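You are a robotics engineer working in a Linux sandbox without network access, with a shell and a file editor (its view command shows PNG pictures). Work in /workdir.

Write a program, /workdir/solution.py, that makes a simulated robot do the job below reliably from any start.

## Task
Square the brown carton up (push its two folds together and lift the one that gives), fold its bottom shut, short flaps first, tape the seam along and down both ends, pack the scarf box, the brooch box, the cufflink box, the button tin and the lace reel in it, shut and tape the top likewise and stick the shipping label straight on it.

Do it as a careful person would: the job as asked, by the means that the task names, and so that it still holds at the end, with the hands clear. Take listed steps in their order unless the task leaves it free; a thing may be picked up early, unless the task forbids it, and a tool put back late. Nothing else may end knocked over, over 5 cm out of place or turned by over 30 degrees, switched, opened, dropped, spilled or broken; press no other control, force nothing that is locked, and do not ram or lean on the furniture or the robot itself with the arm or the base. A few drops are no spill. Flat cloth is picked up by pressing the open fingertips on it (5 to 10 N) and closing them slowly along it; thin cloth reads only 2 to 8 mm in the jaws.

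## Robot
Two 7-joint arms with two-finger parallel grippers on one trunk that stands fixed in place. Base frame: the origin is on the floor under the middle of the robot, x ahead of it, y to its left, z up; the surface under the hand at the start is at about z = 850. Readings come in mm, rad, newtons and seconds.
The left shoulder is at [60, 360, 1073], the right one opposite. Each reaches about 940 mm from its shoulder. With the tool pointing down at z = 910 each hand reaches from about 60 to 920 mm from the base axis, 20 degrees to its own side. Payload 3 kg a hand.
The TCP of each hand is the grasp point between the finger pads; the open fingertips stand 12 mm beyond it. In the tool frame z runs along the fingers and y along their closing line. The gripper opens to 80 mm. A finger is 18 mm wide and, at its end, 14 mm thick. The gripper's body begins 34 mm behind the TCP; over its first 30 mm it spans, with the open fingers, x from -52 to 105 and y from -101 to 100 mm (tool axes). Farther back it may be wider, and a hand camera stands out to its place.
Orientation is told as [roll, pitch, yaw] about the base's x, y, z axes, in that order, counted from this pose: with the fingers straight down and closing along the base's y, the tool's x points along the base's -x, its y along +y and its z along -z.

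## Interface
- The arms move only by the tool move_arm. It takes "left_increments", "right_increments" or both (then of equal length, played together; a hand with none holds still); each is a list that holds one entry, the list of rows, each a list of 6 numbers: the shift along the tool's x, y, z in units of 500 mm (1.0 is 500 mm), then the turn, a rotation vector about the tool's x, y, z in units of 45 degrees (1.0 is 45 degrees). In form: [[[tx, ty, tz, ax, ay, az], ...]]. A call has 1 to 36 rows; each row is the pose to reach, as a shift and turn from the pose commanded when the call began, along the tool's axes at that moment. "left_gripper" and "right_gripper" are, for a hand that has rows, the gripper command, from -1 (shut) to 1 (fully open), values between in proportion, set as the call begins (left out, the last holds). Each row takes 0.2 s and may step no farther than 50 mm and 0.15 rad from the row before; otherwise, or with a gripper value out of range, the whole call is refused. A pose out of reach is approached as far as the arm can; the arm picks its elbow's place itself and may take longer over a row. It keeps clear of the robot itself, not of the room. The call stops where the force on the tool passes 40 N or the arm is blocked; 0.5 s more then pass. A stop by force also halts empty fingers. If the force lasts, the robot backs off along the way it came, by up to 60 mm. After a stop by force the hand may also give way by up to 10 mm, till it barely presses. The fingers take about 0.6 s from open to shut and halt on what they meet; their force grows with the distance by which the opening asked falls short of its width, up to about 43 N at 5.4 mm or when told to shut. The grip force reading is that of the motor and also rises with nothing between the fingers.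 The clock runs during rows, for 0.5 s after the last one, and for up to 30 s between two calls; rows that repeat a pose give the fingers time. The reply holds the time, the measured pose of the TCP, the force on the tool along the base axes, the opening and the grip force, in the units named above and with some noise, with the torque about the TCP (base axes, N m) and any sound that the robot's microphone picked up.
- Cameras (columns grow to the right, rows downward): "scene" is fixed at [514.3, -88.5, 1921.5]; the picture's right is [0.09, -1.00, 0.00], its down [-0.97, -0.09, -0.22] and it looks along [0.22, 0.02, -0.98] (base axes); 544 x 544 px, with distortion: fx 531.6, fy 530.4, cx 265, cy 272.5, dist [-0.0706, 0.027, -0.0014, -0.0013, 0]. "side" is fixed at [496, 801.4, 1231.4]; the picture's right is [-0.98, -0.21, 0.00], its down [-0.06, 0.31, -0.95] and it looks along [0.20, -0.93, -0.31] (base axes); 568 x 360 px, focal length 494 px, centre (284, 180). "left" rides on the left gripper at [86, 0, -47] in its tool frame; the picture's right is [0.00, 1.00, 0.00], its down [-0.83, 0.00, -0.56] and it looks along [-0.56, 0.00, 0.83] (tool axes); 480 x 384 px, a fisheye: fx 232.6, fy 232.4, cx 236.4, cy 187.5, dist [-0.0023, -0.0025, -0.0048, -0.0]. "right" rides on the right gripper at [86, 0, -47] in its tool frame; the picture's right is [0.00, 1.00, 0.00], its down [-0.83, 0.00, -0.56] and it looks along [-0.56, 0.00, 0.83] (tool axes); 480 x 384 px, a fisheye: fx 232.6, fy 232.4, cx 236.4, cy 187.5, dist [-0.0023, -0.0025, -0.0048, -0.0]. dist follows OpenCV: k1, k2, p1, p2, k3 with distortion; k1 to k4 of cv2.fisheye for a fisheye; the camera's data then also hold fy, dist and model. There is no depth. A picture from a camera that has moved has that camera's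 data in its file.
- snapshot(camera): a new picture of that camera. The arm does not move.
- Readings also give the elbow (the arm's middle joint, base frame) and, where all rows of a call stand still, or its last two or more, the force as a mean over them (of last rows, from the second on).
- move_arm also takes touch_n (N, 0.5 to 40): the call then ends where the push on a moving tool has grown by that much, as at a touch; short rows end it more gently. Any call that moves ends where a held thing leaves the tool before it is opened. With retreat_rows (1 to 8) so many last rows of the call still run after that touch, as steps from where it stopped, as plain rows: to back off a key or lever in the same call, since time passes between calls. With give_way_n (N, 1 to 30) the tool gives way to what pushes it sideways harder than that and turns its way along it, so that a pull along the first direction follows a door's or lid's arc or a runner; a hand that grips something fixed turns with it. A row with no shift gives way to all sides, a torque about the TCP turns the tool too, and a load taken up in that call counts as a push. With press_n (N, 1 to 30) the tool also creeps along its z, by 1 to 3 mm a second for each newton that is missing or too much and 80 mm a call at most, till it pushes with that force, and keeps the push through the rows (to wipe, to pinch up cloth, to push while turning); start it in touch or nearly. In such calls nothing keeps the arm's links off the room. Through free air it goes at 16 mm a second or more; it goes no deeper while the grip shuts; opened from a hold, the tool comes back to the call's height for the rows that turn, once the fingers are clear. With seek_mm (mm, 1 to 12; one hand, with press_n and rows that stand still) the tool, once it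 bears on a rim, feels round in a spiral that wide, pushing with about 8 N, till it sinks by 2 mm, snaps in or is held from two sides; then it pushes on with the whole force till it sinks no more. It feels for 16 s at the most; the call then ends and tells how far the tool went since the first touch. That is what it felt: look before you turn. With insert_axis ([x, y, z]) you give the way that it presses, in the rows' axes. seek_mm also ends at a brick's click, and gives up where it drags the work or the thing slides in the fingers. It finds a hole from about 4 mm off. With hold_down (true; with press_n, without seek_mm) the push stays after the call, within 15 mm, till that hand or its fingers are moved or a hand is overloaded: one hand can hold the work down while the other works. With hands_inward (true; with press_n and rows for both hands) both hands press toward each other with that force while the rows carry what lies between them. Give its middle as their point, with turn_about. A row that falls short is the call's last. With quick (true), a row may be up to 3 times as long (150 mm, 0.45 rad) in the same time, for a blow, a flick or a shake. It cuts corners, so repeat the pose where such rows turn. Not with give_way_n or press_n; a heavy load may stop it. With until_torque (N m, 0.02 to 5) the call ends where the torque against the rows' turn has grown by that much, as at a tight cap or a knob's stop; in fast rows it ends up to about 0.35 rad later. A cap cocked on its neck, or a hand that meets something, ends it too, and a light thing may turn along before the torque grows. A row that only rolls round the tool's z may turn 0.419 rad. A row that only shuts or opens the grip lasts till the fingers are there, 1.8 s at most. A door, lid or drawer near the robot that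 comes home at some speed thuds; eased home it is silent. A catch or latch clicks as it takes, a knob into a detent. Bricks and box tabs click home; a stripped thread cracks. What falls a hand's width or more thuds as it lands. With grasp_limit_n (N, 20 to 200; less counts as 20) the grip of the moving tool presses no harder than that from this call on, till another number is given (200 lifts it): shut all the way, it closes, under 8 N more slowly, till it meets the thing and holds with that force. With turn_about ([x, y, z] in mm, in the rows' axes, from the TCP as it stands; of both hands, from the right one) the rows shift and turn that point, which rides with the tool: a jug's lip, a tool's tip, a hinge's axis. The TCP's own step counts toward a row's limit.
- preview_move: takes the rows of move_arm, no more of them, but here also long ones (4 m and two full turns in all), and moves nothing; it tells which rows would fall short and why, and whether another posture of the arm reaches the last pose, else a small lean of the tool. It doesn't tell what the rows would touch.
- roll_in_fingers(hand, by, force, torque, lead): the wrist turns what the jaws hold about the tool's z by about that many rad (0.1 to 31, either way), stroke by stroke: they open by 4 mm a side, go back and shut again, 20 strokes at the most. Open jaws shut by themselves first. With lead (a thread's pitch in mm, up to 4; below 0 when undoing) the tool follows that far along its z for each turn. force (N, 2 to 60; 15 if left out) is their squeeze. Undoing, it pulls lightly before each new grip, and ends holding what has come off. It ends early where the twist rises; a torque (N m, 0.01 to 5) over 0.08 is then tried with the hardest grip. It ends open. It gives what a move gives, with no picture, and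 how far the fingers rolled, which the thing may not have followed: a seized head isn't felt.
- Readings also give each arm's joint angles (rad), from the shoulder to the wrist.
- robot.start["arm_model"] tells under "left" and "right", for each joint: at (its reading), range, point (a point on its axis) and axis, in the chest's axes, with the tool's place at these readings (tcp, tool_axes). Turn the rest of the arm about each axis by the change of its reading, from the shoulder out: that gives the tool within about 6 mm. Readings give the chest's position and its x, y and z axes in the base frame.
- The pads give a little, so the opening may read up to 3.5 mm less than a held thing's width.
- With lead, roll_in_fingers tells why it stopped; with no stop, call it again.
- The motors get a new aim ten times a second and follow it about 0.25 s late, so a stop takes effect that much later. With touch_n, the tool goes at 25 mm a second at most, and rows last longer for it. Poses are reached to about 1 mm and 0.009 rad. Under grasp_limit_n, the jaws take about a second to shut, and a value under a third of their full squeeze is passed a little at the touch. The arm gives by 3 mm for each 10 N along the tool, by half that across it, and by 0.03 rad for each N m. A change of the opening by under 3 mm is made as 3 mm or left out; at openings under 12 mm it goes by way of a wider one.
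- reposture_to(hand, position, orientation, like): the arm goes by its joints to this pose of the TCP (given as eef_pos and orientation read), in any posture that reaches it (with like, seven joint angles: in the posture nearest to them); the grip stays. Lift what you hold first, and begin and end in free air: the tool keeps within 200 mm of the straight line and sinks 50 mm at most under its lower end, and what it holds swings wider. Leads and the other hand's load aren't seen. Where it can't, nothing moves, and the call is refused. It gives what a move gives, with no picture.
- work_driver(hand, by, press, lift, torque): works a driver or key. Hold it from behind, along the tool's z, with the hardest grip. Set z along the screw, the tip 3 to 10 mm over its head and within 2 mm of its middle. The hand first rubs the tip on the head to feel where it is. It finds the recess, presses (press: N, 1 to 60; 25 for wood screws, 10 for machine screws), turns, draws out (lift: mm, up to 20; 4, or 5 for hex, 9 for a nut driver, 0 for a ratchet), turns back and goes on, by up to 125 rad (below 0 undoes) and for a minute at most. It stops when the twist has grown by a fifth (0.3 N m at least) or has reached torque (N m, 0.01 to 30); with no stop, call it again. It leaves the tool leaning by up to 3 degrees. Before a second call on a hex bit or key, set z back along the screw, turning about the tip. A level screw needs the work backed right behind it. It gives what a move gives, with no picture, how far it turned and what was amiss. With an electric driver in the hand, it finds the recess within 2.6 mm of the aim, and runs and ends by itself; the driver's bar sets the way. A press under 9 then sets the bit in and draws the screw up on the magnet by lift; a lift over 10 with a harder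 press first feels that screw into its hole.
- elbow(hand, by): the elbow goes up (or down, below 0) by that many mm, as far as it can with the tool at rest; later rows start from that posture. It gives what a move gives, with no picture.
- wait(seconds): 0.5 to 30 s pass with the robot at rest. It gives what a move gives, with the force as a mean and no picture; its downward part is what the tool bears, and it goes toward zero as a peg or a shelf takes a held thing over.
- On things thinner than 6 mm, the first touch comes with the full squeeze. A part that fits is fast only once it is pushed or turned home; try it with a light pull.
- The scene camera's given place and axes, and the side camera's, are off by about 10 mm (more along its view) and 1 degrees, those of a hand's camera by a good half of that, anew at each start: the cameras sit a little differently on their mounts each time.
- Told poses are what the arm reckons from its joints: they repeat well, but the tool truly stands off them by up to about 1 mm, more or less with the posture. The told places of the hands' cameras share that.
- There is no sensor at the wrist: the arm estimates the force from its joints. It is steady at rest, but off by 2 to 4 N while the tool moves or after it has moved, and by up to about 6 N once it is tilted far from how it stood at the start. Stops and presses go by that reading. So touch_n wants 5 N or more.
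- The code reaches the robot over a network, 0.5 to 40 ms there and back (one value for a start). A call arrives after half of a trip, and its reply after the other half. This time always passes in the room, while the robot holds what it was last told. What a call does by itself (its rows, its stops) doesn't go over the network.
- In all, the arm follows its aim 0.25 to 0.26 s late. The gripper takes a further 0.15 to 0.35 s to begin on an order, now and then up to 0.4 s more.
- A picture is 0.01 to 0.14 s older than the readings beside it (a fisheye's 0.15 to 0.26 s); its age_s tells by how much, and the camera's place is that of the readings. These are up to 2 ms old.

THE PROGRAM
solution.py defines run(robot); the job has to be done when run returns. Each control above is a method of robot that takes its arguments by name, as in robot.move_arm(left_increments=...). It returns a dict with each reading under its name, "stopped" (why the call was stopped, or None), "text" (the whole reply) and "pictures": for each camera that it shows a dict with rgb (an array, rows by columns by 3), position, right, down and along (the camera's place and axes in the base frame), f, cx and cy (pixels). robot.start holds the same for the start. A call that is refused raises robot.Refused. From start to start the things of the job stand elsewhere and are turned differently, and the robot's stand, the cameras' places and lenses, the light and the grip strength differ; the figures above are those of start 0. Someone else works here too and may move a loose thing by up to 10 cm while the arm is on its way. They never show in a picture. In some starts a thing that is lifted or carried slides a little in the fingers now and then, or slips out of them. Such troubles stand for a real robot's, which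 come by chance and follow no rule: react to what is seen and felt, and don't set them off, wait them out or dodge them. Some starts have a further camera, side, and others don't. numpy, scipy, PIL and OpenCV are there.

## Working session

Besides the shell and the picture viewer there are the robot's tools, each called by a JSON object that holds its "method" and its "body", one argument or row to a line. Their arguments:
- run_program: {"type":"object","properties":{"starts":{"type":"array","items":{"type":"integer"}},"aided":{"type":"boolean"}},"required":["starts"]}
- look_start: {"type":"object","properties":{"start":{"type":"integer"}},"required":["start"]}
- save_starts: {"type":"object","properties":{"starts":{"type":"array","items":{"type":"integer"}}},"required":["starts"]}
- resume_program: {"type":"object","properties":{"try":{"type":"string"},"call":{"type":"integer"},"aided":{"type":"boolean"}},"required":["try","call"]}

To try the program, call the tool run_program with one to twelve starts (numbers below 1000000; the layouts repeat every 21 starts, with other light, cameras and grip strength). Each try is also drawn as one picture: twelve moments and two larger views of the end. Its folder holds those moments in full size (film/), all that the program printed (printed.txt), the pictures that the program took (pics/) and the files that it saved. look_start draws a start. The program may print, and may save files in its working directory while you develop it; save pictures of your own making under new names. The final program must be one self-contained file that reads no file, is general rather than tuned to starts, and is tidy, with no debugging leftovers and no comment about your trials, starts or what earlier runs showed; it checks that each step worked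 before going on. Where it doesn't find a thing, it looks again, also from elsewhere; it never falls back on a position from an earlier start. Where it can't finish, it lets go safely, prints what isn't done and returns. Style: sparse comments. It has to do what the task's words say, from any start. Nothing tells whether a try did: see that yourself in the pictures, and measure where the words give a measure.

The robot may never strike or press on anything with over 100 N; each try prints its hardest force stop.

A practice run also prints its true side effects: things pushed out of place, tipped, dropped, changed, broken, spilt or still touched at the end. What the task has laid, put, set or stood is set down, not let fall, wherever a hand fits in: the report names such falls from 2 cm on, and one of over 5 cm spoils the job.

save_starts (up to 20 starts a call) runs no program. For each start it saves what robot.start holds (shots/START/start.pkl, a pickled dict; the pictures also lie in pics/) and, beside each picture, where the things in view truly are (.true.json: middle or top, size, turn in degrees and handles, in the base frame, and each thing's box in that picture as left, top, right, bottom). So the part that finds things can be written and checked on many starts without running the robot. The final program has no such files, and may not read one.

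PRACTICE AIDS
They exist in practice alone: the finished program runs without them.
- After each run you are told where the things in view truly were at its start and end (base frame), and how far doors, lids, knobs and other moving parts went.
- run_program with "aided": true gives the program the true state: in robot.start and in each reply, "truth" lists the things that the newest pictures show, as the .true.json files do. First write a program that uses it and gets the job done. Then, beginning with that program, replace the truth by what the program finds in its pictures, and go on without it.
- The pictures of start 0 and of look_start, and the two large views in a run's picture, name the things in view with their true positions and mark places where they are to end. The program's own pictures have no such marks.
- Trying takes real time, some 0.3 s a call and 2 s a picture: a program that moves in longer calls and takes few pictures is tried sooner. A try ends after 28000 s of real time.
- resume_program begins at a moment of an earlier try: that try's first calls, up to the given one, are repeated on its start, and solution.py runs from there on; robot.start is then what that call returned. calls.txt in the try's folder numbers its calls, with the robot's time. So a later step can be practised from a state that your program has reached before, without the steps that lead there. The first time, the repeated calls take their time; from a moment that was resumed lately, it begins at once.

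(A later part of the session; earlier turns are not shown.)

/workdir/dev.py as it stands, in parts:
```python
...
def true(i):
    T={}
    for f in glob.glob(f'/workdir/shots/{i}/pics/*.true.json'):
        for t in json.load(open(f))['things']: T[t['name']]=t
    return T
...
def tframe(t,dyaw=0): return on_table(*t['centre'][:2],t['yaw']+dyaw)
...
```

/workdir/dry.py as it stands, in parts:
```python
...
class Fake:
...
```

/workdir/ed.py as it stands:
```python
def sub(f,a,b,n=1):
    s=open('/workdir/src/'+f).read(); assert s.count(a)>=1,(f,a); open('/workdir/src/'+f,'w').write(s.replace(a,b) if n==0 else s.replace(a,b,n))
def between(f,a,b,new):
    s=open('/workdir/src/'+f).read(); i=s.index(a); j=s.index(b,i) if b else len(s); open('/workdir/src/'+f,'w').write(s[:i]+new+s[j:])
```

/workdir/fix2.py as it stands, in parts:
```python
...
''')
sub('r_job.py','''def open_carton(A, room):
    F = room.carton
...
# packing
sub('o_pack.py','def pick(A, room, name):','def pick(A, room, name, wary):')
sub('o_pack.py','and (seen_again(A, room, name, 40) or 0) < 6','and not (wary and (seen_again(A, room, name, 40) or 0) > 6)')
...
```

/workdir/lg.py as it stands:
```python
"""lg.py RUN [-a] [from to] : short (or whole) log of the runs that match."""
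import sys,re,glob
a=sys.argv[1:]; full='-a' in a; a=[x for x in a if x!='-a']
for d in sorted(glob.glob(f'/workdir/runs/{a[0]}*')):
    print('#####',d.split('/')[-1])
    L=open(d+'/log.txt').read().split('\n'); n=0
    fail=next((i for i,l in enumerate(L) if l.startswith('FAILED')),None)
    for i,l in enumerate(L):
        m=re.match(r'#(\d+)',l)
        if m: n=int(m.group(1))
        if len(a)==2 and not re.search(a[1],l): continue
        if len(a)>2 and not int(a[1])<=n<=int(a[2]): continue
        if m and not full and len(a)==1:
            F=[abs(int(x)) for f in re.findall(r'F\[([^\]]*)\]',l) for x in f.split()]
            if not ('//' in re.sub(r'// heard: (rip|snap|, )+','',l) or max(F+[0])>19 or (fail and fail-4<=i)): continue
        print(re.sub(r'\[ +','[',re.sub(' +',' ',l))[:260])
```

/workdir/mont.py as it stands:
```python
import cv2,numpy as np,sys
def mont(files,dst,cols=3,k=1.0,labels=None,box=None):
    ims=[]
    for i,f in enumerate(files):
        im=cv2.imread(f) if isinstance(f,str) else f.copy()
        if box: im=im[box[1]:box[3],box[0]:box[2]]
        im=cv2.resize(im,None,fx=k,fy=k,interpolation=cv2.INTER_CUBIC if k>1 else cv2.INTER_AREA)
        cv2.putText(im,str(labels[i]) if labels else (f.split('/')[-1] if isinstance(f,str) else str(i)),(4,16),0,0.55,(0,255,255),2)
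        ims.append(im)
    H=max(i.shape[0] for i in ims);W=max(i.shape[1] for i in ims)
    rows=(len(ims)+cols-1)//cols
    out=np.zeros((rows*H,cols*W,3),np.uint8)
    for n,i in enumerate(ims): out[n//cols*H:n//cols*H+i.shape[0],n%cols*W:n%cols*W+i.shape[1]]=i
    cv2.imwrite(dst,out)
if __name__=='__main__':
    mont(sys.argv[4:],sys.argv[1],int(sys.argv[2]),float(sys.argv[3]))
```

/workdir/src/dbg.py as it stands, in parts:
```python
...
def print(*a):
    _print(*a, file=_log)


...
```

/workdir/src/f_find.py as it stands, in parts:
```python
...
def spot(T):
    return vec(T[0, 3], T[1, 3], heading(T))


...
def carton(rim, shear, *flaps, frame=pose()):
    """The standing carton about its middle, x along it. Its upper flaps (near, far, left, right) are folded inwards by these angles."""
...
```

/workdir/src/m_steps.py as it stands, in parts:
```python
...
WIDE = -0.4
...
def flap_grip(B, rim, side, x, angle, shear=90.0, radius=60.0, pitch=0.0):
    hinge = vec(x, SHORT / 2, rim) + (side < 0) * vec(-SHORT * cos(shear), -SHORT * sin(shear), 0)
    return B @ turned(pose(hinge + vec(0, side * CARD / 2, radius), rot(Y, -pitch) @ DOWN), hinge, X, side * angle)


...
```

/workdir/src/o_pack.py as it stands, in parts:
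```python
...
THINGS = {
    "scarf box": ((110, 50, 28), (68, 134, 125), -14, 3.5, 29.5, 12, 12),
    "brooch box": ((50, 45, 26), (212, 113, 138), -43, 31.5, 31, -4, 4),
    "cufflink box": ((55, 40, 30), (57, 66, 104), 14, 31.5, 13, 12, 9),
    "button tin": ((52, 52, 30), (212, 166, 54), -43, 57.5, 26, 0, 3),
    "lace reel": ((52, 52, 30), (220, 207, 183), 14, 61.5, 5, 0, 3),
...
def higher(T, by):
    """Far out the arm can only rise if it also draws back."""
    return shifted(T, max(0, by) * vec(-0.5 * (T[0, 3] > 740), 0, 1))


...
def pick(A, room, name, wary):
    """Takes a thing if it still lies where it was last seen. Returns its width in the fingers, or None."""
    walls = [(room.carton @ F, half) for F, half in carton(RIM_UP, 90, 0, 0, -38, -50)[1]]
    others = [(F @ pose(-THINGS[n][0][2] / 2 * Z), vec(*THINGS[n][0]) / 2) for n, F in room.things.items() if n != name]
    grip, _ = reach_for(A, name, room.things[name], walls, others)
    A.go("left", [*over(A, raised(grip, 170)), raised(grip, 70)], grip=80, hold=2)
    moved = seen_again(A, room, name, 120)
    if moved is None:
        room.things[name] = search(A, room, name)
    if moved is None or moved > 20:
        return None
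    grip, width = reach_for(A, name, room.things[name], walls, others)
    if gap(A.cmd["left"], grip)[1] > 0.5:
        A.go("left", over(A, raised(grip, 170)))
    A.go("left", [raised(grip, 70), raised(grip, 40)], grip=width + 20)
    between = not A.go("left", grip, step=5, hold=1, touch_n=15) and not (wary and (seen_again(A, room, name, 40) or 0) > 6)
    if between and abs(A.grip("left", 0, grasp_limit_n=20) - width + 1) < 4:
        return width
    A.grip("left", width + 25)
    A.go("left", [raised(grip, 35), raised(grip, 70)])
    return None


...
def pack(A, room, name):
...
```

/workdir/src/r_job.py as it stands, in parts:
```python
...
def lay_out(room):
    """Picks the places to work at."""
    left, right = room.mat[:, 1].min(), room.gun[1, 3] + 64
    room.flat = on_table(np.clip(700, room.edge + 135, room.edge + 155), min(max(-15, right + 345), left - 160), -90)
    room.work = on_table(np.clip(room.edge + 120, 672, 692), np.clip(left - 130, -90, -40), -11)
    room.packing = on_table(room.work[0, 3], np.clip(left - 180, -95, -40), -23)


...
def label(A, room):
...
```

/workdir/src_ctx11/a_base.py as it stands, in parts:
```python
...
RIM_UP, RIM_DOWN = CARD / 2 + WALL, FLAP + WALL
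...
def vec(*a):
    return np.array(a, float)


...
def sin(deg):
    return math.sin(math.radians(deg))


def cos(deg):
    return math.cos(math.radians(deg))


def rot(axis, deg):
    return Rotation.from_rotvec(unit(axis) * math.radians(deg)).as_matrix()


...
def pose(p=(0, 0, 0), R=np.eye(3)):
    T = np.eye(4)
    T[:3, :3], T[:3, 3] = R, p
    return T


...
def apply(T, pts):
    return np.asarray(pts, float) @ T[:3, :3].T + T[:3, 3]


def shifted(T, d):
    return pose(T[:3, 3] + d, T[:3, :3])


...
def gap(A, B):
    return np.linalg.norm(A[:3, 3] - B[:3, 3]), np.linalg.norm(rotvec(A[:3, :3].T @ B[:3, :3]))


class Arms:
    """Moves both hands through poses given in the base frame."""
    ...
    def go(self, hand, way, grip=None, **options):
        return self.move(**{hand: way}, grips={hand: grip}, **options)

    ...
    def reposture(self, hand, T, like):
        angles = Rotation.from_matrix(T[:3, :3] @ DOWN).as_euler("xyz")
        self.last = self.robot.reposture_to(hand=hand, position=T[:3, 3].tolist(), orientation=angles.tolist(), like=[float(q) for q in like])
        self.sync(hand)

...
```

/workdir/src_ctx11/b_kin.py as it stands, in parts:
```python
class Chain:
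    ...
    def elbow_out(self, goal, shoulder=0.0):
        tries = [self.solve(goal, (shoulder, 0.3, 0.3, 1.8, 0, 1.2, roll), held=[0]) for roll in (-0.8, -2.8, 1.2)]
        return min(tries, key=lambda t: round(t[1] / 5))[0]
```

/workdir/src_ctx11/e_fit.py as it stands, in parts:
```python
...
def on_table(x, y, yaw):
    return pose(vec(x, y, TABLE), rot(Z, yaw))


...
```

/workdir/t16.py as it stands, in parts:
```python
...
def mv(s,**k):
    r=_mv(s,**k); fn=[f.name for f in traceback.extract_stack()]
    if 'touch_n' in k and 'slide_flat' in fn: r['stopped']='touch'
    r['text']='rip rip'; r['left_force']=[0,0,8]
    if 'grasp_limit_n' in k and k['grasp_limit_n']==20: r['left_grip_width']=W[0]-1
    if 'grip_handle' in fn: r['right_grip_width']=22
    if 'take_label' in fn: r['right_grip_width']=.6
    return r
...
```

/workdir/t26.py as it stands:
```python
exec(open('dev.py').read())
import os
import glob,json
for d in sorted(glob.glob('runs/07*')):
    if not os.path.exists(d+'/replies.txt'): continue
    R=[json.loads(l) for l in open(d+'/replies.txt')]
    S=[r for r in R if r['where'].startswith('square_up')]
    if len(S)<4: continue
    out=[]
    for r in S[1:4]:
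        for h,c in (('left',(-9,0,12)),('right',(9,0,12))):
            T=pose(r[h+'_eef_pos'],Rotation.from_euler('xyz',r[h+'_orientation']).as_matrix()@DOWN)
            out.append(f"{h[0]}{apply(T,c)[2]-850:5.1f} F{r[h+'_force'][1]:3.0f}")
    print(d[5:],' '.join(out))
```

```bash
cd /workdir; python3 lg.py 075_start31 'square_up|FAILED|SEEN.*(flat|tube)' | cut -c1-140 | head -50; python3 t26.py | tail -6
```

```text
##### 075_start31
SEEN p10 flat [681.2 18.6 -91.8] err [1.5 -1.7 0.2] score 0.45 cpu 1.2
SEEN p11 flat [696. -10. -88.2] err [1.9 -1.1 -0.2] score 0.50 cpu 0.5
#24 35s square_up:722 |l [693 122 932] F[-1 0 -1] w0.0 g32 |r [705 -294 928] F[-2 0 1] w0.0 g30 :: W2 b[0 -0 - -] t[0 - - -0] at [699 -83 85
#25 36s square_up:724 |l [693 118 881] F[-1 0 1] w0.0 |r [707 -292 892] F[-6 0 16] w0.0 :: W2 b[0 -0 0 -] t[0 - 0 -0] at [699 -83 856] -89 v
#26 38s square_up:725 |l [693 117 871] F[0 0 1] w0.0 |r [709 -293 888] F[-3 2 4] w0.0 // stopped in row 6 (right hand): the force on the too
#27 42s square_up:726 |l [693 108 868] F[0 2 6] w0.0 |r [710 -283 888] F[-4 -20 32] w0.0 :: W2 b[0 -0 0 -] t[0 - 0 -0] at [699 -83 856] -88 
#28 46s square_up:727 |l [693 108 868] F[-2 2 8] w0.0 |r [703 -265 912] F[0 0 -2] w0.0 :: W2 b[0 -0 0 0] t[0 - 0 -] at [699 -83 856] -88 v[1
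#29 54s square_up:731 |l [691 159 873] F[0 -1 -1] w0.0 |r [700 -106 999] F[-4 -2 2] w0.0 :: W2 b[0 - - 0] t[0 - 0 -0] at [698 -74 856] -88 v
#30 56s square_up:731 |l [691 163 874] F[-1 -2 0] w0.0 |r [699 -94 998] F[-2 0 0] w0.0 :: W2 b[0 - - 0] t[0 - 0 -0] at [698 -74 856] -88 v[1
#31 60s square_up:732 |l [694 114 868] F[0 3 5] w0.0 |r [703 -208 983] F[-3 1 1] w0.0 :: W2 b[0 -0 0 0] t[0 - 0 -] at [699 -79 856] -88 v[10
#32 65s square_up:733 |l [692 160 1130] F[1 0 0] w0.0 |r [707 -302 1138] F[-2 0 -1] w0.0 :: W2 b[0 -0 - -] t[0 - - -] at [699 -79 856] -88 v
SEEN p13 tube [695.5 -2.7 -87.9] 5 score 0.29 err [-1.7 -1. 0.2] 3 cpu 0.9
SEEN p14 flat [696.4 -6. -88.2] err [2.1 0.4 -0.2] score 0.50 cpu 0.4
#39 82s square_up:722 |l [693 126 930] F[0 0 -1] w0.0 g32 |r [706 -290 927] F[-2 0 1] w0.0 g33 :: W2 b[0 -0 - -] t[0 - - -0] at [699 -79 856
#40 83s square_up:724 |l [692 123 881] F[0 -1 0] w0.0 |r [708 -288 892] F[-5 0 18] w0.0 :: W2 b[0 -0 0 -] t[0 - 0 -0] at [699 -79 856] -88 v
#41 85s square_up:725 |l [693 123 871] F[0 0 -1] w0.0 |r [709 -288 889] F[-2 0 2] w0.0 // stopped in row 5 (right hand): the force on the to
#42 89s square_up:726 |l [693 110 868] F[-1 2 5] w0.0 |r [712 -280 888] F[-5 -19 32] w0.0 :: W2 b[0 -0 0 -] t[0 - 0 -0] at [699 -83 856] -88
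#43 93s square_up:727 |l [693 110 868] F[-2 1 6] w0.0 |r [706 -261 912] F[-2 0 -1] w0.0 :: W2 b[0 -0 0 0] t[0 - - -0] at [699 -83 856] -88 v
#44 101s square_up:731 |l [691 163 874] F[0 -1 0] w0.0 |r [701 -102 998] F[-2 0 2] w0.0 :: W2 b[0 - 0 0] t[0 - - -0] at [699 -74 856] -88 v[
#45 102s square_up:731 |l [691 167 873] F[1 0 1] w0.0 |r [701 -90 997] F[-2 0 1] w0.0 :: W2 b[0 - 0 0] t[0 - - -0] at [699 -74 856] -88 v[10
#46 106s square_up:732 |l [693 116 865] F[1 0 0] w0.0 |r [704 -204 982] F[-2 1 2] w0.0 :: W2 b[0 -0 0 -] t[0 - 0 -0] at [699 -79 856] -88 v[
#47 112s square_up:733 |l [691 163 1131] F[0 -1 -1] w0.0 |r [709 -299 1138] F[-1 1 2] w0.0 :: W2 b[0 -0 - -] t[0 - - -] at [699 -79 856] -88
SEEN p16 tube [695.9 -2.9 -87.9] 5 score 0.29 err [-1.5 -0.7 0.2] 3 cpu 0.8
SEEN p17 flat [696.3 -6.3 -88.2] err [2.3 -0.8 -0.2] score 0.50 cpu 0.4
#54 128s square_up:722 |l [692 125 931] F[0 -1 0] w0.0 g32 |r [706 -291 928] F[-2 2 1] w0.0 g34 :: W2 b[0 -0 - -] t[0 - - -0] at [699 -79 85
#55 130s square_up:724 |l [692 123 881] F[0 0 1] w0.0 |r [708 -289 892] F[-3 -1 17] w0.0 :: W2 b[0 -0 0 -] t[0 - 0 -0] at [699 -79 856] -88 
#56 132s square_up:725 |l [692 122 872] F[0 -2 0] w0.0 |r [709 -289 889] F[-2 -1 2] w0.0 // stopped in row 5 (right hand): the force on the 
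#57 136s square_up:726 |l [693 110 868] F[0 1 4] w0.0 |r [712 -280 888] F[-4 -19 31] w0.0 :: W2 b[0 -0 0 -] t[0 - 0 -0] at [699 -83 856] -88
#58 140s square_up:727 |r [705 -262 912] F[-2 1 0] w0.0 :: W2 b[0 -0 0 0] t[0 - - -0] at [699 -83 856] -88 v[100 3 0]
#59 147s square_up:731 |l [692 162 873] F[1 0 0] w0.0 |r [701 -103 999] F[-3 -2 0] w0.0 :: W2 b[0 - 0 0] t[0 - - -0] at [699 -75 856] -88 v[
#60 149s square_up:731 |l [691 167 873] F[0 -2 0] w0.0 |r [701 -91 998] F[-3 -1 0] w0.0 :: W2 b[0 - 0 0] t[0 - - -0] at [699 -75 856] -88 v[
#61 153s square_up:732 |l [693 115 864] F[-1 -1 0] w0.0 |r [704 -204 984] F[-3 1 2] w0.0 :: W2 b[0 -0 0 -] t[0 - 0 -0] at [699 -80 856] -88 
#62 158s square_up:733 |l [691 164 1131] F[1 -1 -1] w0.0 |r [709 -300 1138] F[-2 0 1] w0.0 :: W2 b[0 -0 - -] t[0 - - -] at [699 -80 856] -88
SEEN p19 tube [695.8 -4.2 -87.8] 5 score 0.29 err [-0.6 -1.2 0.4] 3 cpu 0.8
SEEN p20 flat [696.9 -6.4 -88.3] err [1.4 -0.1 -0.3] score 0.50 cpu 0.4
#69 175s square_up:722 |l [694 126 930] F[-1 -1 -1] w0.0 g32 |r [707 -291 928] F[-3 1 0] w0.0 g33 :: W2 b[0 -0 - -] t[0 - - -0] at [699 -80 
#70 176s square_up:724 |l [693 122 881] F[0 0 -1] w0.0 |r [708 -288 892] F[-5 -2 17] w0.0 :: W2 b[0 -0 0 -] t[0 - 0 -0] at [699 -80 856] -88
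#71 178s square_up:725 |l [693 122 873] F[-1 0 0] w0.0 |r [710 -289 889] F[-3 0 4] w0.0 // stopped in row 5 (right hand): the force on the t
#72 182s square_up:726 |l [694 110 868] F[-2 1 5] w0.0 |r [712 -280 888] F[-2 -19 32] w0.0 :: W2 b[0 -0 0 -] t[0 - 0 -0] at [699 -83 856] -8
#73 186s square_up:727 |l [694 110 868] F[-4 2 6] w0.0 |r [705 -262 912] F[-3 0 1] w0.0 :: W2 b[0 -0 - 0] t[0 - 0 -0] at [700 -83 856] -88 v
#74 194s square_up:731 |l [693 161 873] F[0 -2 0] w0.0 |r [702 -103 999] F[-2 0 1] w0.0 :: W2 b[0 - - 0] t[0 - 0 -0] at [699 -72 856] -88 v[
#75 195s square_up:731 |l [692 166 873] F[0 -1 0] w0.0 |r [701 -91 997] F[-2 -1 1] w0.0 :: W2 b[0 - - 0] t[0 - 0 -0] at [699 -72 856] -88 v[
#76 199s square_up:732 |l [694 116 868] F[1 3 5] w0.0 |r [704 -205 983] F[-3 1 1] w0.0 :: W2 b[0 -0 0 -] t[0 - 0 -0] at [700 -78 856] -88 v[
#77 205s square_up:733 |l [691 164 1131] F[1 -1 0] w0.0 |r [709 -300 1138] F[-2 0 1] w0.0 :: W2 b[0 -0 - -] t[0 - - -] at [700 -78 856] -88 
SEEN p22 tube [696.9 -2.8 -87.8] 5 score 0.30 err [-0.1 -0.7 0.6] 3 cpu 0.8
SEEN p23 flat [697.5 -4.4 -88.2] err [1.4 -0.6 -0.2] score 0.51 cpu 0.4
FAILED ['main:1640'] the carton's fold doesn't lift
075_start30 l 20.5 F  2 r 23.7 F -0 l  3.6 F  3 r  6.6 F -1 l  3.5 F 17 r  7.6 F-15
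075_start31 l 20.3 F -0 r 32.6 F -0 l 10.1 F -0 r 28.8 F  2 l  7.3 F  2 r 29.2 F-20
075_start32 l 20.6 F -1 r 24.0 F -2 l  3.3 F -0 r  7.1 F -2 l  3.8 F 12 r  7.4 F-16
075_start33 l 20.6 F  0 r 23.3 F -1 l  4.6 F  1 r  7.0 F -2 l  4.0 F 14 r  7.5 F-16
075_start34 l 20.2 F  1 r 23.7 F -0 l  4.4 F  2 r  7.0 F -1 l  3.3 F 14 r  7.8 F-15
075_start35 l 20.9 F -1 r 24.0 F -1 l  4.5 F  0 r  8.1 F  1 l  3.8 F 13 r  8.5 F-14
```

```bash
cd /workdir && python3 lg.py 075_start35 -a 186 210 | sed 's/ :: .*//' | cut -c1-260
```

```text
##### 075_start35
#186 397s take_flaps:816 |l [671 37 1013] F[-2 -1 2] w60.0 |r [605 -115 1013] F[-1 -1 1] w59.8
#187 399s take_flaps:817 |l [671 37 1013] F[-2 0 2] w3.4 g39 |r [605 -116 1013] F[0 -1 1] w3.4 g39
#188 405s splay_top:788 |l [726 48 1057] F[4 7 0] w3.4 |r [556 -175 1036] F[-3 -4 -1] w3.4
#189 409s splay_top:789 |l [718 29 998] F[0 3 4] w3.4 |r [559 -164 991] F[1 -4 4] w3.4
#190 411s splay_top:790 |l [718 29 998] F[1 0 1] w40.3
#191 413s splay_top:791 |l [727 51 1085] F[0 0 0] w40.3
=== 5 fill t=412.9
#192 417s pick:1204 |l [737 178 950] F[1 -1 -1] w79.9
SEEN p23 thing scarf box [741.9 166.9 15.4] err [0.1 0. 0.4] score 0.41 cpu 0.2
#194 419s pick:1213 |l [737 167 920] F[0 0 -1] w70.1
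#195 421s pick:1214 |l [737 165 880] F[-1 1 0] w70.1
SEEN p24 thing scarf box [742.2 166.8 15.4] err [-0.1 0.2 0.4] score 0.32 cpu 0.1
#197 424s pick:1215 |l [737 165 880] F[-1 1 0] w49.9 g18
#198 425s put_in:1227 |l [736 195 990] F[-1 -1 -3] w49.9
#199 426s put_in:1228 |l [735 195 1037] F[0 1 -2] w49.9 // left hand out of reach, approached as far as the arm can: row 2 (row 2: the arm is stretched; short by 10.0 mm and 0.0 rad)
FAILED ['main:1640', 'fill:1416', 'pack:1241', 'put_in:1228', 'go:178', 'move:172'] left hand out of reach, approached as far as the arm can: row 2 (row 2: the arm is stretched; short by 10.0 mm and 0.0 rad)
[0. 1.1 0.4 0.5 -0. 2. 0.5] [-0.1 -0. 0.4 2.4 1.5 0.7 -0.5]
#203 428s let_go:1461 |l [735 196 1034] F[0 0 -2] w49.9 |r [560 -163 991] F[0 -2 3] w3.4 // stopped in row 2 (right hand): the force on the tool changed by as much as was asked; the commanded pose now lies on the row's lin
#204 429s let_go:1464 |l [735 196 1034] F[0 1 -2] w74.9 // heard: thud
#205 430s let_go:1466 |l [736 196 1036] F[-1 0 -2] w74.9 // left hand out of reach, approached as far as the arm can: row 1 (row 1: the arm is stretched; short by 12.0 mm and 0.0 rad)
#206 432s let_go:1464 |r [560 -163 990] F[-1 -2 0] w28.3
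#207 435s let_go:1466 |r [547 -191 1169] F[-1 0 1] w28.3
```

```bash
cd /workdir && cat dry.py | cut -c1-220; python3 - <<'E'
exec(open('/workdir/dev.py').read())
for n in range(21):
    T=true(n)
    g=lambda k:(np.round(T[k]['centre'][:2]).astype(int).tolist(),round(T[k]['yaw'])) if k in T else None
    print(n,'carton',g('brown carton'),'label',g('shipping label'),'gun',g('red tape gun'),'scarf',g('scarf box'))
E
grep -h "SEEN p10 \(edge\|gun\)" runs/075*/log.txt | cut -c1-50
```

```text
"""exec after dev.py: a kinematics-only robot."""
import traceback
def hand_boxes(w):
    return [((-20,20),(-100,100),(-100,-34)),((-52,-30),(-17,17),(-82,-42)),((76,110),(-17,17),(-80,-45)),((-42,42),(-42,42),(-230,-105)),
            ((-9,9),(w/2,w/2+14),(-34,12)),((-9,9),(-w/2-14,-w/2),(-34,12))]
def box_pts(b):
    g=[np.linspace(lo,hi,max(2,int((hi-lo)/12)+1)) for lo,hi in b]
    return np.stack(np.meshgrid(*g),-1).reshape(-1,3)
def box_dist(b,P):
    b=np.array(b,float); d=np.maximum(b[:,0]-P,P-b[:,1])
    return (np.linalg.norm(np.maximum(d,0),axis=1)+np.minimum(d.max(1),0)).min()
PARTS=["bar","black","cam","wrist","f1","f2"]
def hands_gap(Tl,wl,Tr,wr):
    M=inv(Tl)@Tr
    if np.linalg.norm(M[:3,3])>330: return (99,"")
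    return min((box_dist(a,apply(M,box_pts(b))),PARTS[i]+"/"+PARTS[j]) for i,a in enumerate(hand_boxes(wl)) for j,b in enumerate(hand_boxes(wr)))
class Fake:
    class Refused(Exception): pass
    near = 22
    def __init__(s, q=None):
        s.q = {h: np.array(S0[h+"_joint angles"]) if not q else np.array(q[i], float) for i, h in enumerate(HANDS)}
        s.T = {h: CH[h].forward(s.q[h])[0] for h in HANDS}
        s.w = {h: 80.0 for h in HANDS}; s.clock = 0; s.calls = 0
        s.start = dict(S0); s.start.update(s.reply())
    def reply(s):
        r = {"clock": s.clock, "stopped": None, "text": ""}
        for h in HANDS:
            r[h+"_eef_pos"] = s.T[h][:3,3].tolist(); r[h+"_orientation"] = Rotation.from_matrix(s.T[h][:3,:3] @ DOWN).as_euler("xyz").tolist()
            r[h+"_force"] = [0,0,0]; r[h+"_torque"] = [0,0,0]; r[h+"_grip_width"] = s.w[h]; r[h+"_joint angles"] = s.q[h].tolist(); r[h+"_elbow"] = elbow(h, s.q[h]).tolist()
        return r
    def where(s):
        return [f"{f.name}:{f.lineno}:{f.line[:60]}" for f in traceback.extract_stack() if f.filename.endswith('.py') and 'a_base' not in f.filename and 'dry' not in f.filename and f.name!='mv' and f.name!='<lambda>'][-1
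    def move_arm(s, **k):
        s.calls += 1
        path = {h: [s.T[h]] for h in HANDS}; qs = {h: [s.q[h]] for h in HANDS}
        for h in HANDS:
            if h+"_increments" not in k: continue
            T0 = s.T[h]; worst = 0; q4 = 9; lim = (9, 0)
            rows = k[h+"_increments"][0]
            for r in rows:
                s.T[h] = T0 @ pose(np.array(r[:3])*500, Rotation.from_rotvec(np.array(r[3:])*math.pi/4).as_matrix())
                path[h].append(s.T[h])
                s.q[h], e = CH[h].solve(s.T[h], s.q[h], margin=0.02); worst = max(worst, e); q4 = min(q4, s.q[h][3]); qs[h].append(s.q[h])
                m = np.minimum(s.q[h]-CH[h].low, CH[h].high-s.q[h]); m[3] = 9; lim = min(lim, (m.min(), m.argmin()+1))
            if h+"_gripper" in k: s.w[h] = max(3.4, 40*(k[h+"_gripper"]+1))
            if worst > 2 or q4 < 0.62 or lim[0] < 0.06: print(f"  !! {h} miss {worst:.0f} q4 {q4:.2f} j{lim[1]} {lim[0]:.2f}", s.T[h][:3,3].round(), s.q[h].round(1), s.where())
        n = len(rows)
        g = min(hands_gap(path["left"][min(i, len(path["left"])-1)], s.w["left"], path["right"][min(i, len(path["right"])-1)], s.w["right"]) for i in range(n, 0, -2))
        if g[0] < s.near - 10: print(f"  ~~ hands {g[0]:.0f} {g[1]}", s.where())
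        if s.near > 0:
            from types import SimpleNamespace as NS
            g = min((*arms_gap(NS(q={h: qs[h][min(i, len(qs[h])-1)] for h in HANDS}, T={h: path[h][min(i, len(qs[h])-1)] for h in HANDS}, w=s.w, gun=s.gun)), i, n) for i in range(n, 0, -3))
            if g[0] < s.near: print(f"  ~~ arms {g[0]:.0f} {g[1]} row {g[2]}/{g[3]}", s.where())
        s.clock += 0.2*len(rows)+0.5
        return s.reply()
    def reposture_to(s, hand, position, orientation, like=None):
        s.T[hand] = pose(position, Rotation.from_euler("xyz", orientation).as_matrix() @ DOWN)
        s.q[hand], e = CH[hand].solve(s.T[hand], like if like is not None else s.q[hand], rounds=200)
        if e > 2: print("  !! reposture", hand, round(e), s.where())
        s.clock += 3
        return s.reply()
    def elbow(s, hand, by):
        goal = elbow(hand, s.q[hand])[2] + by
        for _ in range(200):
            q = s.q[hand]; T, P, Ax = CH[hand].forward(q)
            n = np.linalg.svd(np.vstack([np.cross(Ax, T[:3, 3] - P).T, 300 * Ax.T]))[2][-1] * 0.03
            n = min((n, -n), key=lambda n: abs(elbow(hand, q + n)[2] - goal))
            s.q[hand] = CH[hand].solve(s.T[hand], q + n, margin=0.02)[0]
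            if abs(elbow(hand, s.q[hand])[2] - goal) < 6: break
        return s.reply()
    def wait(s, seconds): s.clock += seconds; return s.reply()
def tell(*a, **k): pass
tt = see = keep = gun_truth = chk = rl = tell
def say(*a): pass
def arm_balls(h, q):
    T, P, Ax = CH[h].forward(q); z = T[:3, 2]; out = []
    def cap(a, b, r, name): out.extend((a + (b - a) * t, r, name) for t in np.linspace(0, 1, max(2, int(np.linalg.norm(b - a) / 30) + 1)))
    w = P[5]; fore = unit(Ax[4] * np.sign(np.dot(Ax[4], w - P[3])))
    cap(P[1], P[3], 65, "upper"); cap(P[3] - 60 * Ax[3], P[3] + 60 * Ax[3], 65, "elbow"); cap(w - 380 * fore, w - 200 * fore, 58, "fore")
    s = (-1 if h == "left" else 1) * Ax[5]
    cap(w - 200 * fore + 65 * s, w + 90 * s, 38, "paddle"); cap(w, w + 75 * s, 55, "j6")
    cap(w, T[:3, 3] - 210 * z, 48, "link6"); cap(T[:3, 3] - 250 * z, T[:3, 3] - 140 * z, 48, "j7")
    return out
def hand_cloud(T, w, gun):
    P = np.vstack([box_pts(b) for b in hand_boxes(w)])
    if gun:
        G = np.vstack([box_pts(b) for b in (((-153, -33), (-27, -5), (-17, 17)), ((-19, 91), (-47, 62), (-29, 29)), ((91, 154), (-59, 10), (-29, 29)))])
        P = np.vstack([P, apply(inv(HANDLE), G)])
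    return apply(T, P)
def arms_gap(s):
    balls = {h: arm_balls(h, s.q[h]) for h in HANDS}; best = (99, "")
    for h, o in (HANDS, HANDS[::-1]):
        cloud = hand_cloud(s.T[o], s.w[o], o == "right" and s.gun)
        C = np.array([b[0] for b in balls[o]]); Rr = np.array([b[1] for b in balls[o]])
        for c, r, n in balls[h]:
            best = min(best, (np.linalg.norm(cloud - c, axis=1).min() - r, f"{h} {n}/hand"))
            d = np.linalg.norm(C - c, axis=1) - r - Rr
            best = min(best, (d.min(), f"{h} {n}/{balls[o][d.argmin()][2]}"))
    if s.gun:
        M = inv(s.T["left"]); cloud = apply(M, hand_cloud(s.T["right"], 22, True))
        best = min(best, *[(box_dist(b, cloud), "left " + n + "/gun") for b, n in zip(hand_boxes(s.w["left"]), PARTS)])
    return best
PADDLE = -1; Fake.gun = False

def use(f): exec(compile(open(f).read(), f, 'exec'), globals())
def cam_pose(target, dist, az, el, roll=0):
    d = vec(cos(el)*cos(az), cos(el)*sin(az), -sin(el)); c = target - d*dist; h = vec(cos(az), sin(az), 0)
    side = rot(d, roll) @ np.cross(Z, h); z = rot(side, 34.1) @ d; R = aim(z, rot(side, 90) @ z)
    return pose(c - R @ vec(86, 0, -47), R)
0 carton ([748, -86], -102) label ([895, -419], -88) gun None scarf ([729, 293], 11)
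1 carton ([735, -85], -106) label ([871, -428], -84) gun None scarf ([646, 304], 36)
2 carton ([715, -15], -95) label ([984, -318], -89) gun None scarf ([686, 278], 83)
3 carton ([681, -115], -95) label ([938, -438], -97) gun None scarf ([782, 151], -132)
4 carton ([692, -41], -63) label ([880, -378], -90) gun None scarf ([742, 366], -17)
5 carton None label ([865, -373], -93) gun None scarf ([768, 333], -44)
6 carton ([725, -89], -83) label ([874, -426], -91) gun None scarf ([711, 286], 16)
7 carton ([714, 26], -82) label ([881, -328], -89) gun None scarf ([653, 274], 89)
8 carton ([720, 5], -90) label ([884, -332], -90) gun None scarf ([885, 260], -90)
9 carton ([711, -20], -101) label ([902, -324], -95) gun None scarf ([885, 260], -90)
10 carton ([683, 20], -92) label ([843, -321], -87) gun None scarf ([885, 260], -90)
11 carton ([730, -5], -97) label ([904, -316], -90) gun None scarf ([708, 193], 163)
12 carton ([721, -29], -92) label ([944, -378], -90) gun None scarf ([840, 250], -87)
13 carton ([667, 2], -81) label ([897, -322], -92) gun None scarf ([645, 240], 100)
14 carton ([693, -78], -82) label ([884, -432], -90) gun None scarf ([742, 167], -165)
15 carton ([746, 73], -109) label ([894, -270], -98) gun None scarf ([885, 310], -90)
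16 carton ([675, 57], -94) label ([861, -274], -87) gun None scarf ([614, 379], 85)
17 carton ([687, 13], -84) label ([910, -328], -87) gun None scarf ([638, 273], 83)
18 carton ([710, -34], -69) label ([903, -324], -95) gun None scarf ([698, 203], 169)
19 carton None label ([852, -272], -89) gun None scarf ([691, 403], 21)
20 carton ([680, -52], -56) label ([884, -432], -90) gun None scarf ([794, 205], -110)
SEEN p10 gun [ 750.5 -444.5    0. ] err None score
SEEN p10 edge 551 score 0.48 cpu 0.6
SEEN p10 gun [ 751.  -445.6    0.2] err None score
SEEN p10 edge 552 score 0.45 cpu 0.5
SEEN p10 gun [ 750.9 -444.8   -0.3] err None score
SEEN p10 edge 552 score 0.52 cpu 0.5
SEEN p10 gun [ 802.  -494.5    0. ] err None score
SEEN p10 edge 600 score 0.37 cpu 0.5
SEEN p10 edge 552 score 0.47 cpu 0.6
SEEN p10 gun [ 750.9 -443.6   -0.6] err [-0.1  0.4
SEEN p10 gun [ 751.4 -543.3   -0.3] err None score
SEEN p10 edge 552 score 0.55 cpu 0.5
```

```bash
cd /workdir && cat > fix3.py <<'E'
exec(open('ed.py').read())
sub('r_job.py','''    room.flat = on_table(np.clip(700, room.edge + 135, room.edge + 155), min(max(-15, right + 345), left - 160), -90)
''','''    ahead = min(np.clip(700, room.edge + 135, room.edge + 155), room.label[0, 3] - 178)
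    room.flat = on_table(ahead, min(max(-15, right + 345), left - 160), -90)
''')
sub('o_pack.py','''    """Far out the arm can only rise if it also draws back."""
    return shifted(T, max(0, by) * vec(-0.5 * (T[0, 3] > 740), 0, 1))
''','''    """With its wrist far out, the arm can only rise if it also draws back."""
    return shifted(T, max(0, by) * vec(-np.interp(apply(T, -260 * Z)[0], (660, 800), (0, 0.7)), 0, 1))
''')
E
python3 fix3.py; cat > t35.py <<'E'
exec(open('dev.py').read()); exec(open('dry.py').read())
import io,contextlib
Arms.look=lambda s,h,way=None,**o:(s.go(h,way,hold=2,**o) if way is not None else None)
find_thing=lambda v,n,*a:(room.things[n],1)
_mv=Fake.move_arm
def mv(s,**k):
    r=_mv(s,**k)
    if k.get('grasp_limit_n')==20: r['left_grip_width']=W[0]-1
    return r
Fake.move_arm=mv; Fake.near=-50
hands_gap=lambda *a:(99,'')
W=[0]; _rf=reach_for
def reach_for(*a):
    r=_rf(*a); W[0]=r[1]; return r
seed=int(sys.argv[1]); rng=np.random.default_rng(seed)
for n in (map(int,sys.argv[2:]) if len(sys.argv)>2 else range(21)):
    T=true(n); edge=600 if n in (2,12) else 551
    room=types.SimpleNamespace(edge=edge)
    room.things={k:shifted(tframe(T[k]),(8+THINGS[k][0][2])*Z) for k in THINGS}
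    room.mat=apply(tframe(T['brooch box']),[(-48,-126,0),(143,-126,0),(143,126,0),(-48,126,0)])
    room.gun=on_table(edge+200,-445,0); room.label=tframe(T['shipping label'],90); lay_out(room); room.carton=room.packing
    if seed:
        for k in THINGS:
            for _ in range(50):
                a=rng.uniform(0,360); N=shifted(room.things[k],rng.uniform(30,100)*vec(cos(a),sin(a),0))@pose(R=rot(Z,rng.uniform(-25,25)))
                if N[0,3]>edge+30 and N[1,3]>room.carton[1,3]+135 and all(gap(N,F)[0]>(70 if 'scarf' not in k+m else 95) for m,F in room.things.items() if m!=k): room.things[k]=N; break
    A=Arms(Fake()); H=flap_grip(room.carton, RIM_UP, 1, 0, -30, radius=150); A.reposture('left',H,A.chain['left'].elbow_out(H,WIDE))
    for k in THINGS:
        s=io.StringIO(); p=spot(room.things[k]).round()
        try:
            with contextlib.redirect_stdout(s): pack(A,room,k)
        except Failed as e: print(n,k,p,'FAILED',e); del room.things[k]
        L=[l for l in s.getvalue().split('\n') if '!!' in l and (int(l.split('miss ')[1].split()[0])>1 or float(l.split('q4 ')[1].split()[0])<0.56)]
        if L: print(n,k,p,len(L),L[0][:150])
E
nproc; (for s in 0 1 2 3; do python3 t35.py $s > /tmp/t35_$s.txt 2>&1 & done; wait); tail -n 30 /tmp/t35_*.txt | cut -c1-190
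```

```text
2
==> /tmp/t35_0.txt <==
14 brooch box [ 766.  261. -165.] 1   !! left miss 5 q4 0.49 j7 0.10 [769. 265. 948.] [ 0.2  0.8  0.   1.1 -0.5  1.5 -0.9] pick:106:A.go("left", [*over(A, raised(grip, 170)), raised(grip

==> /tmp/t35_1.txt <==
2 button tin [930. 195.  98.] 2   !! left miss 36 q4 0.49 j7 0.11 [ 850.  241. 1050.] [ 0.3  0.6 -0.1  1.4 -0.   0.7 -2.9] pick:106:A.go("left", [*over(A, raised(grip, 170)), raised(
3 brooch box [ 808.  230. -142.] 2   !! left miss 50 q4 0.49 j7 0.02 [800. 238. 948.] [ 0.6  0.7 -0.4  1.6 -0.3  0.6 -2. ] pick:106:A.go("left", [*over(A, raised(grip, 170)), raised(gri
4 scarf box [790. 366.   0.] 1   !! left miss 17 q4 0.49 j7 0.41 [796. 380. 950.] [-0.1  0.5  0.   1.8 -0.   0.3 -3.1] pick:106:A.go("left", [*over(A, raised(grip, 170)), raised(gri
8 scarf box [946. 247. -73.] FAILED the scarf box is out of reach
8 cufflink box [871. 187. -86.] 1   !! left miss 37 q4 0.49 j7 0.31 [ 806.  233. 1054.] [ 0.2  0.5 -0.   1.4  0.   0.9 -2.8] pick:106:A.go("left", [*over(A, raised(grip, 170)), raised(
9 scarf box [ 918.  270. -111.] 2   !! left miss 13 q4 0.49 j2 0.67 [920. 290. 950.] [ 0.3  1.  -0.3  0.9 -0.3  0.8 -1.5] pick:106:A.go("left", [*over(A, raised(grip, 170)), raised(gri
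10 scarf box [914. 317. -96.] 2   !! left miss 9 q4 0.49 j2 0.63 [915. 337. 950.] [ 0.3  1.1 -0.3  0.8 -0.3  1.  -1.3] pick:106:A.go("left", [*over(A, raised(grip, 170)), raised(grip
10 cufflink box [768. 130. -97.] 1   !! left miss 6 q4 0.49 j7 0.54 [769. 153. 954.] [ 0.2  0.8  0.2  1.2 -0.4  1.2 -1.2] pick:106:A.go("left", [*over(A, raised(grip, 170)), raised(grip
11 scarf box [634. 204. 157.] 1   !! left miss 1 q4 0.49 j7 0.02 [640. 216. 950.] [ 0.1  0.2  0.2  2.4  0.4  0.1 -3.6] pick:106:A.go("left", [*over(A, raised(grip, 170)), raised(grip
11 brooch box [836. 256. 153.] 2   !! left miss 40 q4 0.49 j7 0.52 [832. 261. 948.] [ 0.5  0.8 -0.4  1.4 -0.3  0.8 -1.6] pick:106:A.go("left", [*over(A, raised(grip, 170)), raised(gri
12 cufflink box [760. 145. -94.] 1   !! left miss 10 q4 0.49 j7 0.12 [761. 168. 954.] [ 0.2  0.7  0.1  1.3 -0.3  1.2 -1.2] pick:106:A.go("left", [*over(A, raised(grip, 170)), raised(gri
13 brooch box [808. 147. 120.] 2   !! left miss 56 q4 0.49 j7 0.29 [800. 156. 948.] [ 0.5  0.6 -0.3  1.7 -0.1  0.2 -2. ] pick:106:A.go("left", [*over(A, raised(grip, 170)), raised(gri
13 button tin [900. 182.  82.] 2   !! left miss 21 q4 0.49 j7 0.42 [ 827.  230. 1050.] [ 0.1  0.5  0.   1.5 -0.   0.6 -3.2] pick:106:A.go("left", [*over(A, raised(grip, 170)), raised(
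14 scarf box [741. 112. 174.] 2   !! left miss 28 q4 0.49 j2 0.52 [747. 125. 950.] [ 0.5  0.5 -0.1  1.9 -0.2  0.3 -2.7] pick:106:A.go("left", [*over(A, raised(grip, 170)), raised(gri

==> /tmp/t35_2.txt <==
2 button tin [921. 158.  98.] 2   !! left miss 36 q4 0.49 j7 0.14 [ 828.  183. 1053.] [ 0.4  0.6 -0.2  1.4 -0.1  0.8 -2.6] pick:106:A.go("left", [*over(A, raised(grip, 170)), raised(
2 lace reel [952. 337.  89.] FAILED the lace reel is out of reach
3 scarf box [ 823.  176. -126.] 2   !! left miss 26 q4 0.49 j2 0.42 [827. 195. 950.] [ 0.5  0.8 -0.3  1.4 -0.3  0.8 -1.7] pick:106:A.go("left", [*over(A, raised(grip, 170)), raised(gri
3 cufflink box [ 702.  137. -109.] 1   !! left miss 11 q4 0.49 j7 0.41 [705. 160. 954.] [ 0.2  0.5  0.1  1.7 -0.4  1.  -1.3] pick:106:A.go("left", [*over(A, raised(grip, 170)), raised(gri
4 scarf box [775. 413. -14.] 1   !! left miss 31 q4 0.49 j7 0.15 [781. 426. 950.] [ 0.1  0.5 -0.3  1.9 -0.2  0.1 -3.3] pick:106:A.go("left", [*over(A, raised(grip, 170)), raised(gri
6 cufflink box [851. 237.  16.] 1   !! left miss 36 q4 0.49 j7 0.05 [842. 264. 979.] [ 0.2  0.8 -0.   1.3 -0.1  0.9 -2.7] pick:106:A.go("left", [*over(A, raised(grip, 170)), raised(gri
8 scarf box [948. 320. -81.] FAILED the scarf box is out of reach
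8 cufflink box [ 881.  187. -108.] 1   !! left miss 33 q4 0.49 j7 0.31 [884. 210. 954.] [ 0.3  1.  -0.2  0.8 -0.1  1.  -1.6] pick:106:A.go("left", [*over(A, raised(grip, 170)), raised(gri
11 scarf box [753. 152. 169.] 1   !! left miss 25 q4 0.49 j7 0.56 [759. 165. 950.] [ 0.3  0.5 -0.1  1.9 -0.1  0.2 -3. ] pick:106:A.go("left", [*over(A, raised(grip, 170)), raised(gri
11 brooch box [845. 226. 143.] 2   !! left miss 48 q4 0.49 j2 0.65 [839. 232. 948.] [ 0.6  0.8 -0.4  1.4 -0.2  0.7 -1.8] pick:106:A.go("left", [*over(A, raised(grip, 170)), raised(gri
19 scarf box [749. 450.  17.] 1   !! left miss 4 q4 0.49 j2 0.64 [755. 466. 950.] [-0.2  0.4  0.1  2.  -0.4  0.2 -2.7] pick:106:A.go("left", [*over(A, raised(grip, 170)), raised(grip
20 cufflink box [ 734.  115. -103.] 1   !! left miss 13 q4 0.49 j7 0.07 [736. 138. 954.] [ 0.3  0.6  0.1  1.4 -0.3  1.1 -1.3] pick:106:A.go("left", [*over(A, raised(grip, 170)), raised(gri

==> /tmp/t35_3.txt <==
0 cufflink box [841. 205.  18.] 1   !! left miss 38 q4 0.49 j7 0.03 [833. 232. 979.] [ 0.2  0.7 -0.1  1.3 -0.1  0.9 -2.6] pick:106:A.go("left", [*over(A, raised(grip, 170)), raised(gri
2 button tin [925. 193.  69.] 2   !! left miss 34 q4 0.49 j7 0.14 [ 845.  240. 1050.] [ 0.2  0.6 -0.1  1.4 -0.   0.7 -3.1] pick:106:A.go("left", [*over(A, raised(grip, 170)), raised(
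3 brooch box [ 796.  288. -130.] 2   !! left miss 37 q4 0.49 j7 0.02 [789. 294. 948.] [ 0.5  0.6 -0.4  1.7 -0.4  0.7 -1.8] pick:106:A.go("left", [*over(A, raised(grip, 170)), raised(gri
5 scarf box [822. 333. -31.] FAILED the scarf box is out of reach
9 scarf box [ 920.  251. -111.] 2   !! left miss 15 q4 0.49 j2 0.65 [922. 270. 950.] [ 0.3  1.1 -0.3  0.9 -0.3  0.8 -1.5] pick:106:A.go("left", [*over(A, raised(grip, 170)), raised(gri
11 scarf box [719. 138. 163.] 1   !! left miss 19 q4 0.49 j7 0.42 [725. 150. 950.] [ 0.3  0.4  0.   2.  -0.   0.2 -3.1] pick:106:A.go("left", [*over(A, raised(grip, 170)), raised(gri
14 scarf box [ 768.  137. -164.] 2   !! left miss 31 q4 0.49 j2 0.52 [774. 152. 950.] [ 0.6  0.6 -0.3  1.7 -0.3  0.4 -2.3] pick:106:A.go("left", [*over(A, raised(grip, 170)), raised(gri
15 scarf box [948. 248. -80.] FAILED the scarf box is out of reach
15 brooch box [ 808.  422. -111.] 1   !! left miss 0 q4 0.49 j2 0.66 [805. 427. 948.] [-0.4  0.8  0.6  1.5 -1.   1.1 -1.4] pick:106:A.go("left", [*over(A, raised(grip, 170)), raised(grip
20 scarf box [ 840.  227. -127.] 2   !! left miss 25 q4 0.49 j2 0.49 [844. 246. 950.] [ 0.5  0.8 -0.3  1.3 -0.3  0.9 -1.8] pick:106:A.go("left", [*over(A, raised(grip, 170)), raised(gri
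20 cufflink box [694. 129. -94.] 1   !! left miss 1 q4 0.49 j7 0.48 [694. 152. 954.] [ 0.1  0.5  0.4  1.6 -0.5  1.1 -1. ] pick:106:A.go("left", [*over(A, raised(grip, 170)), raised(grip
```

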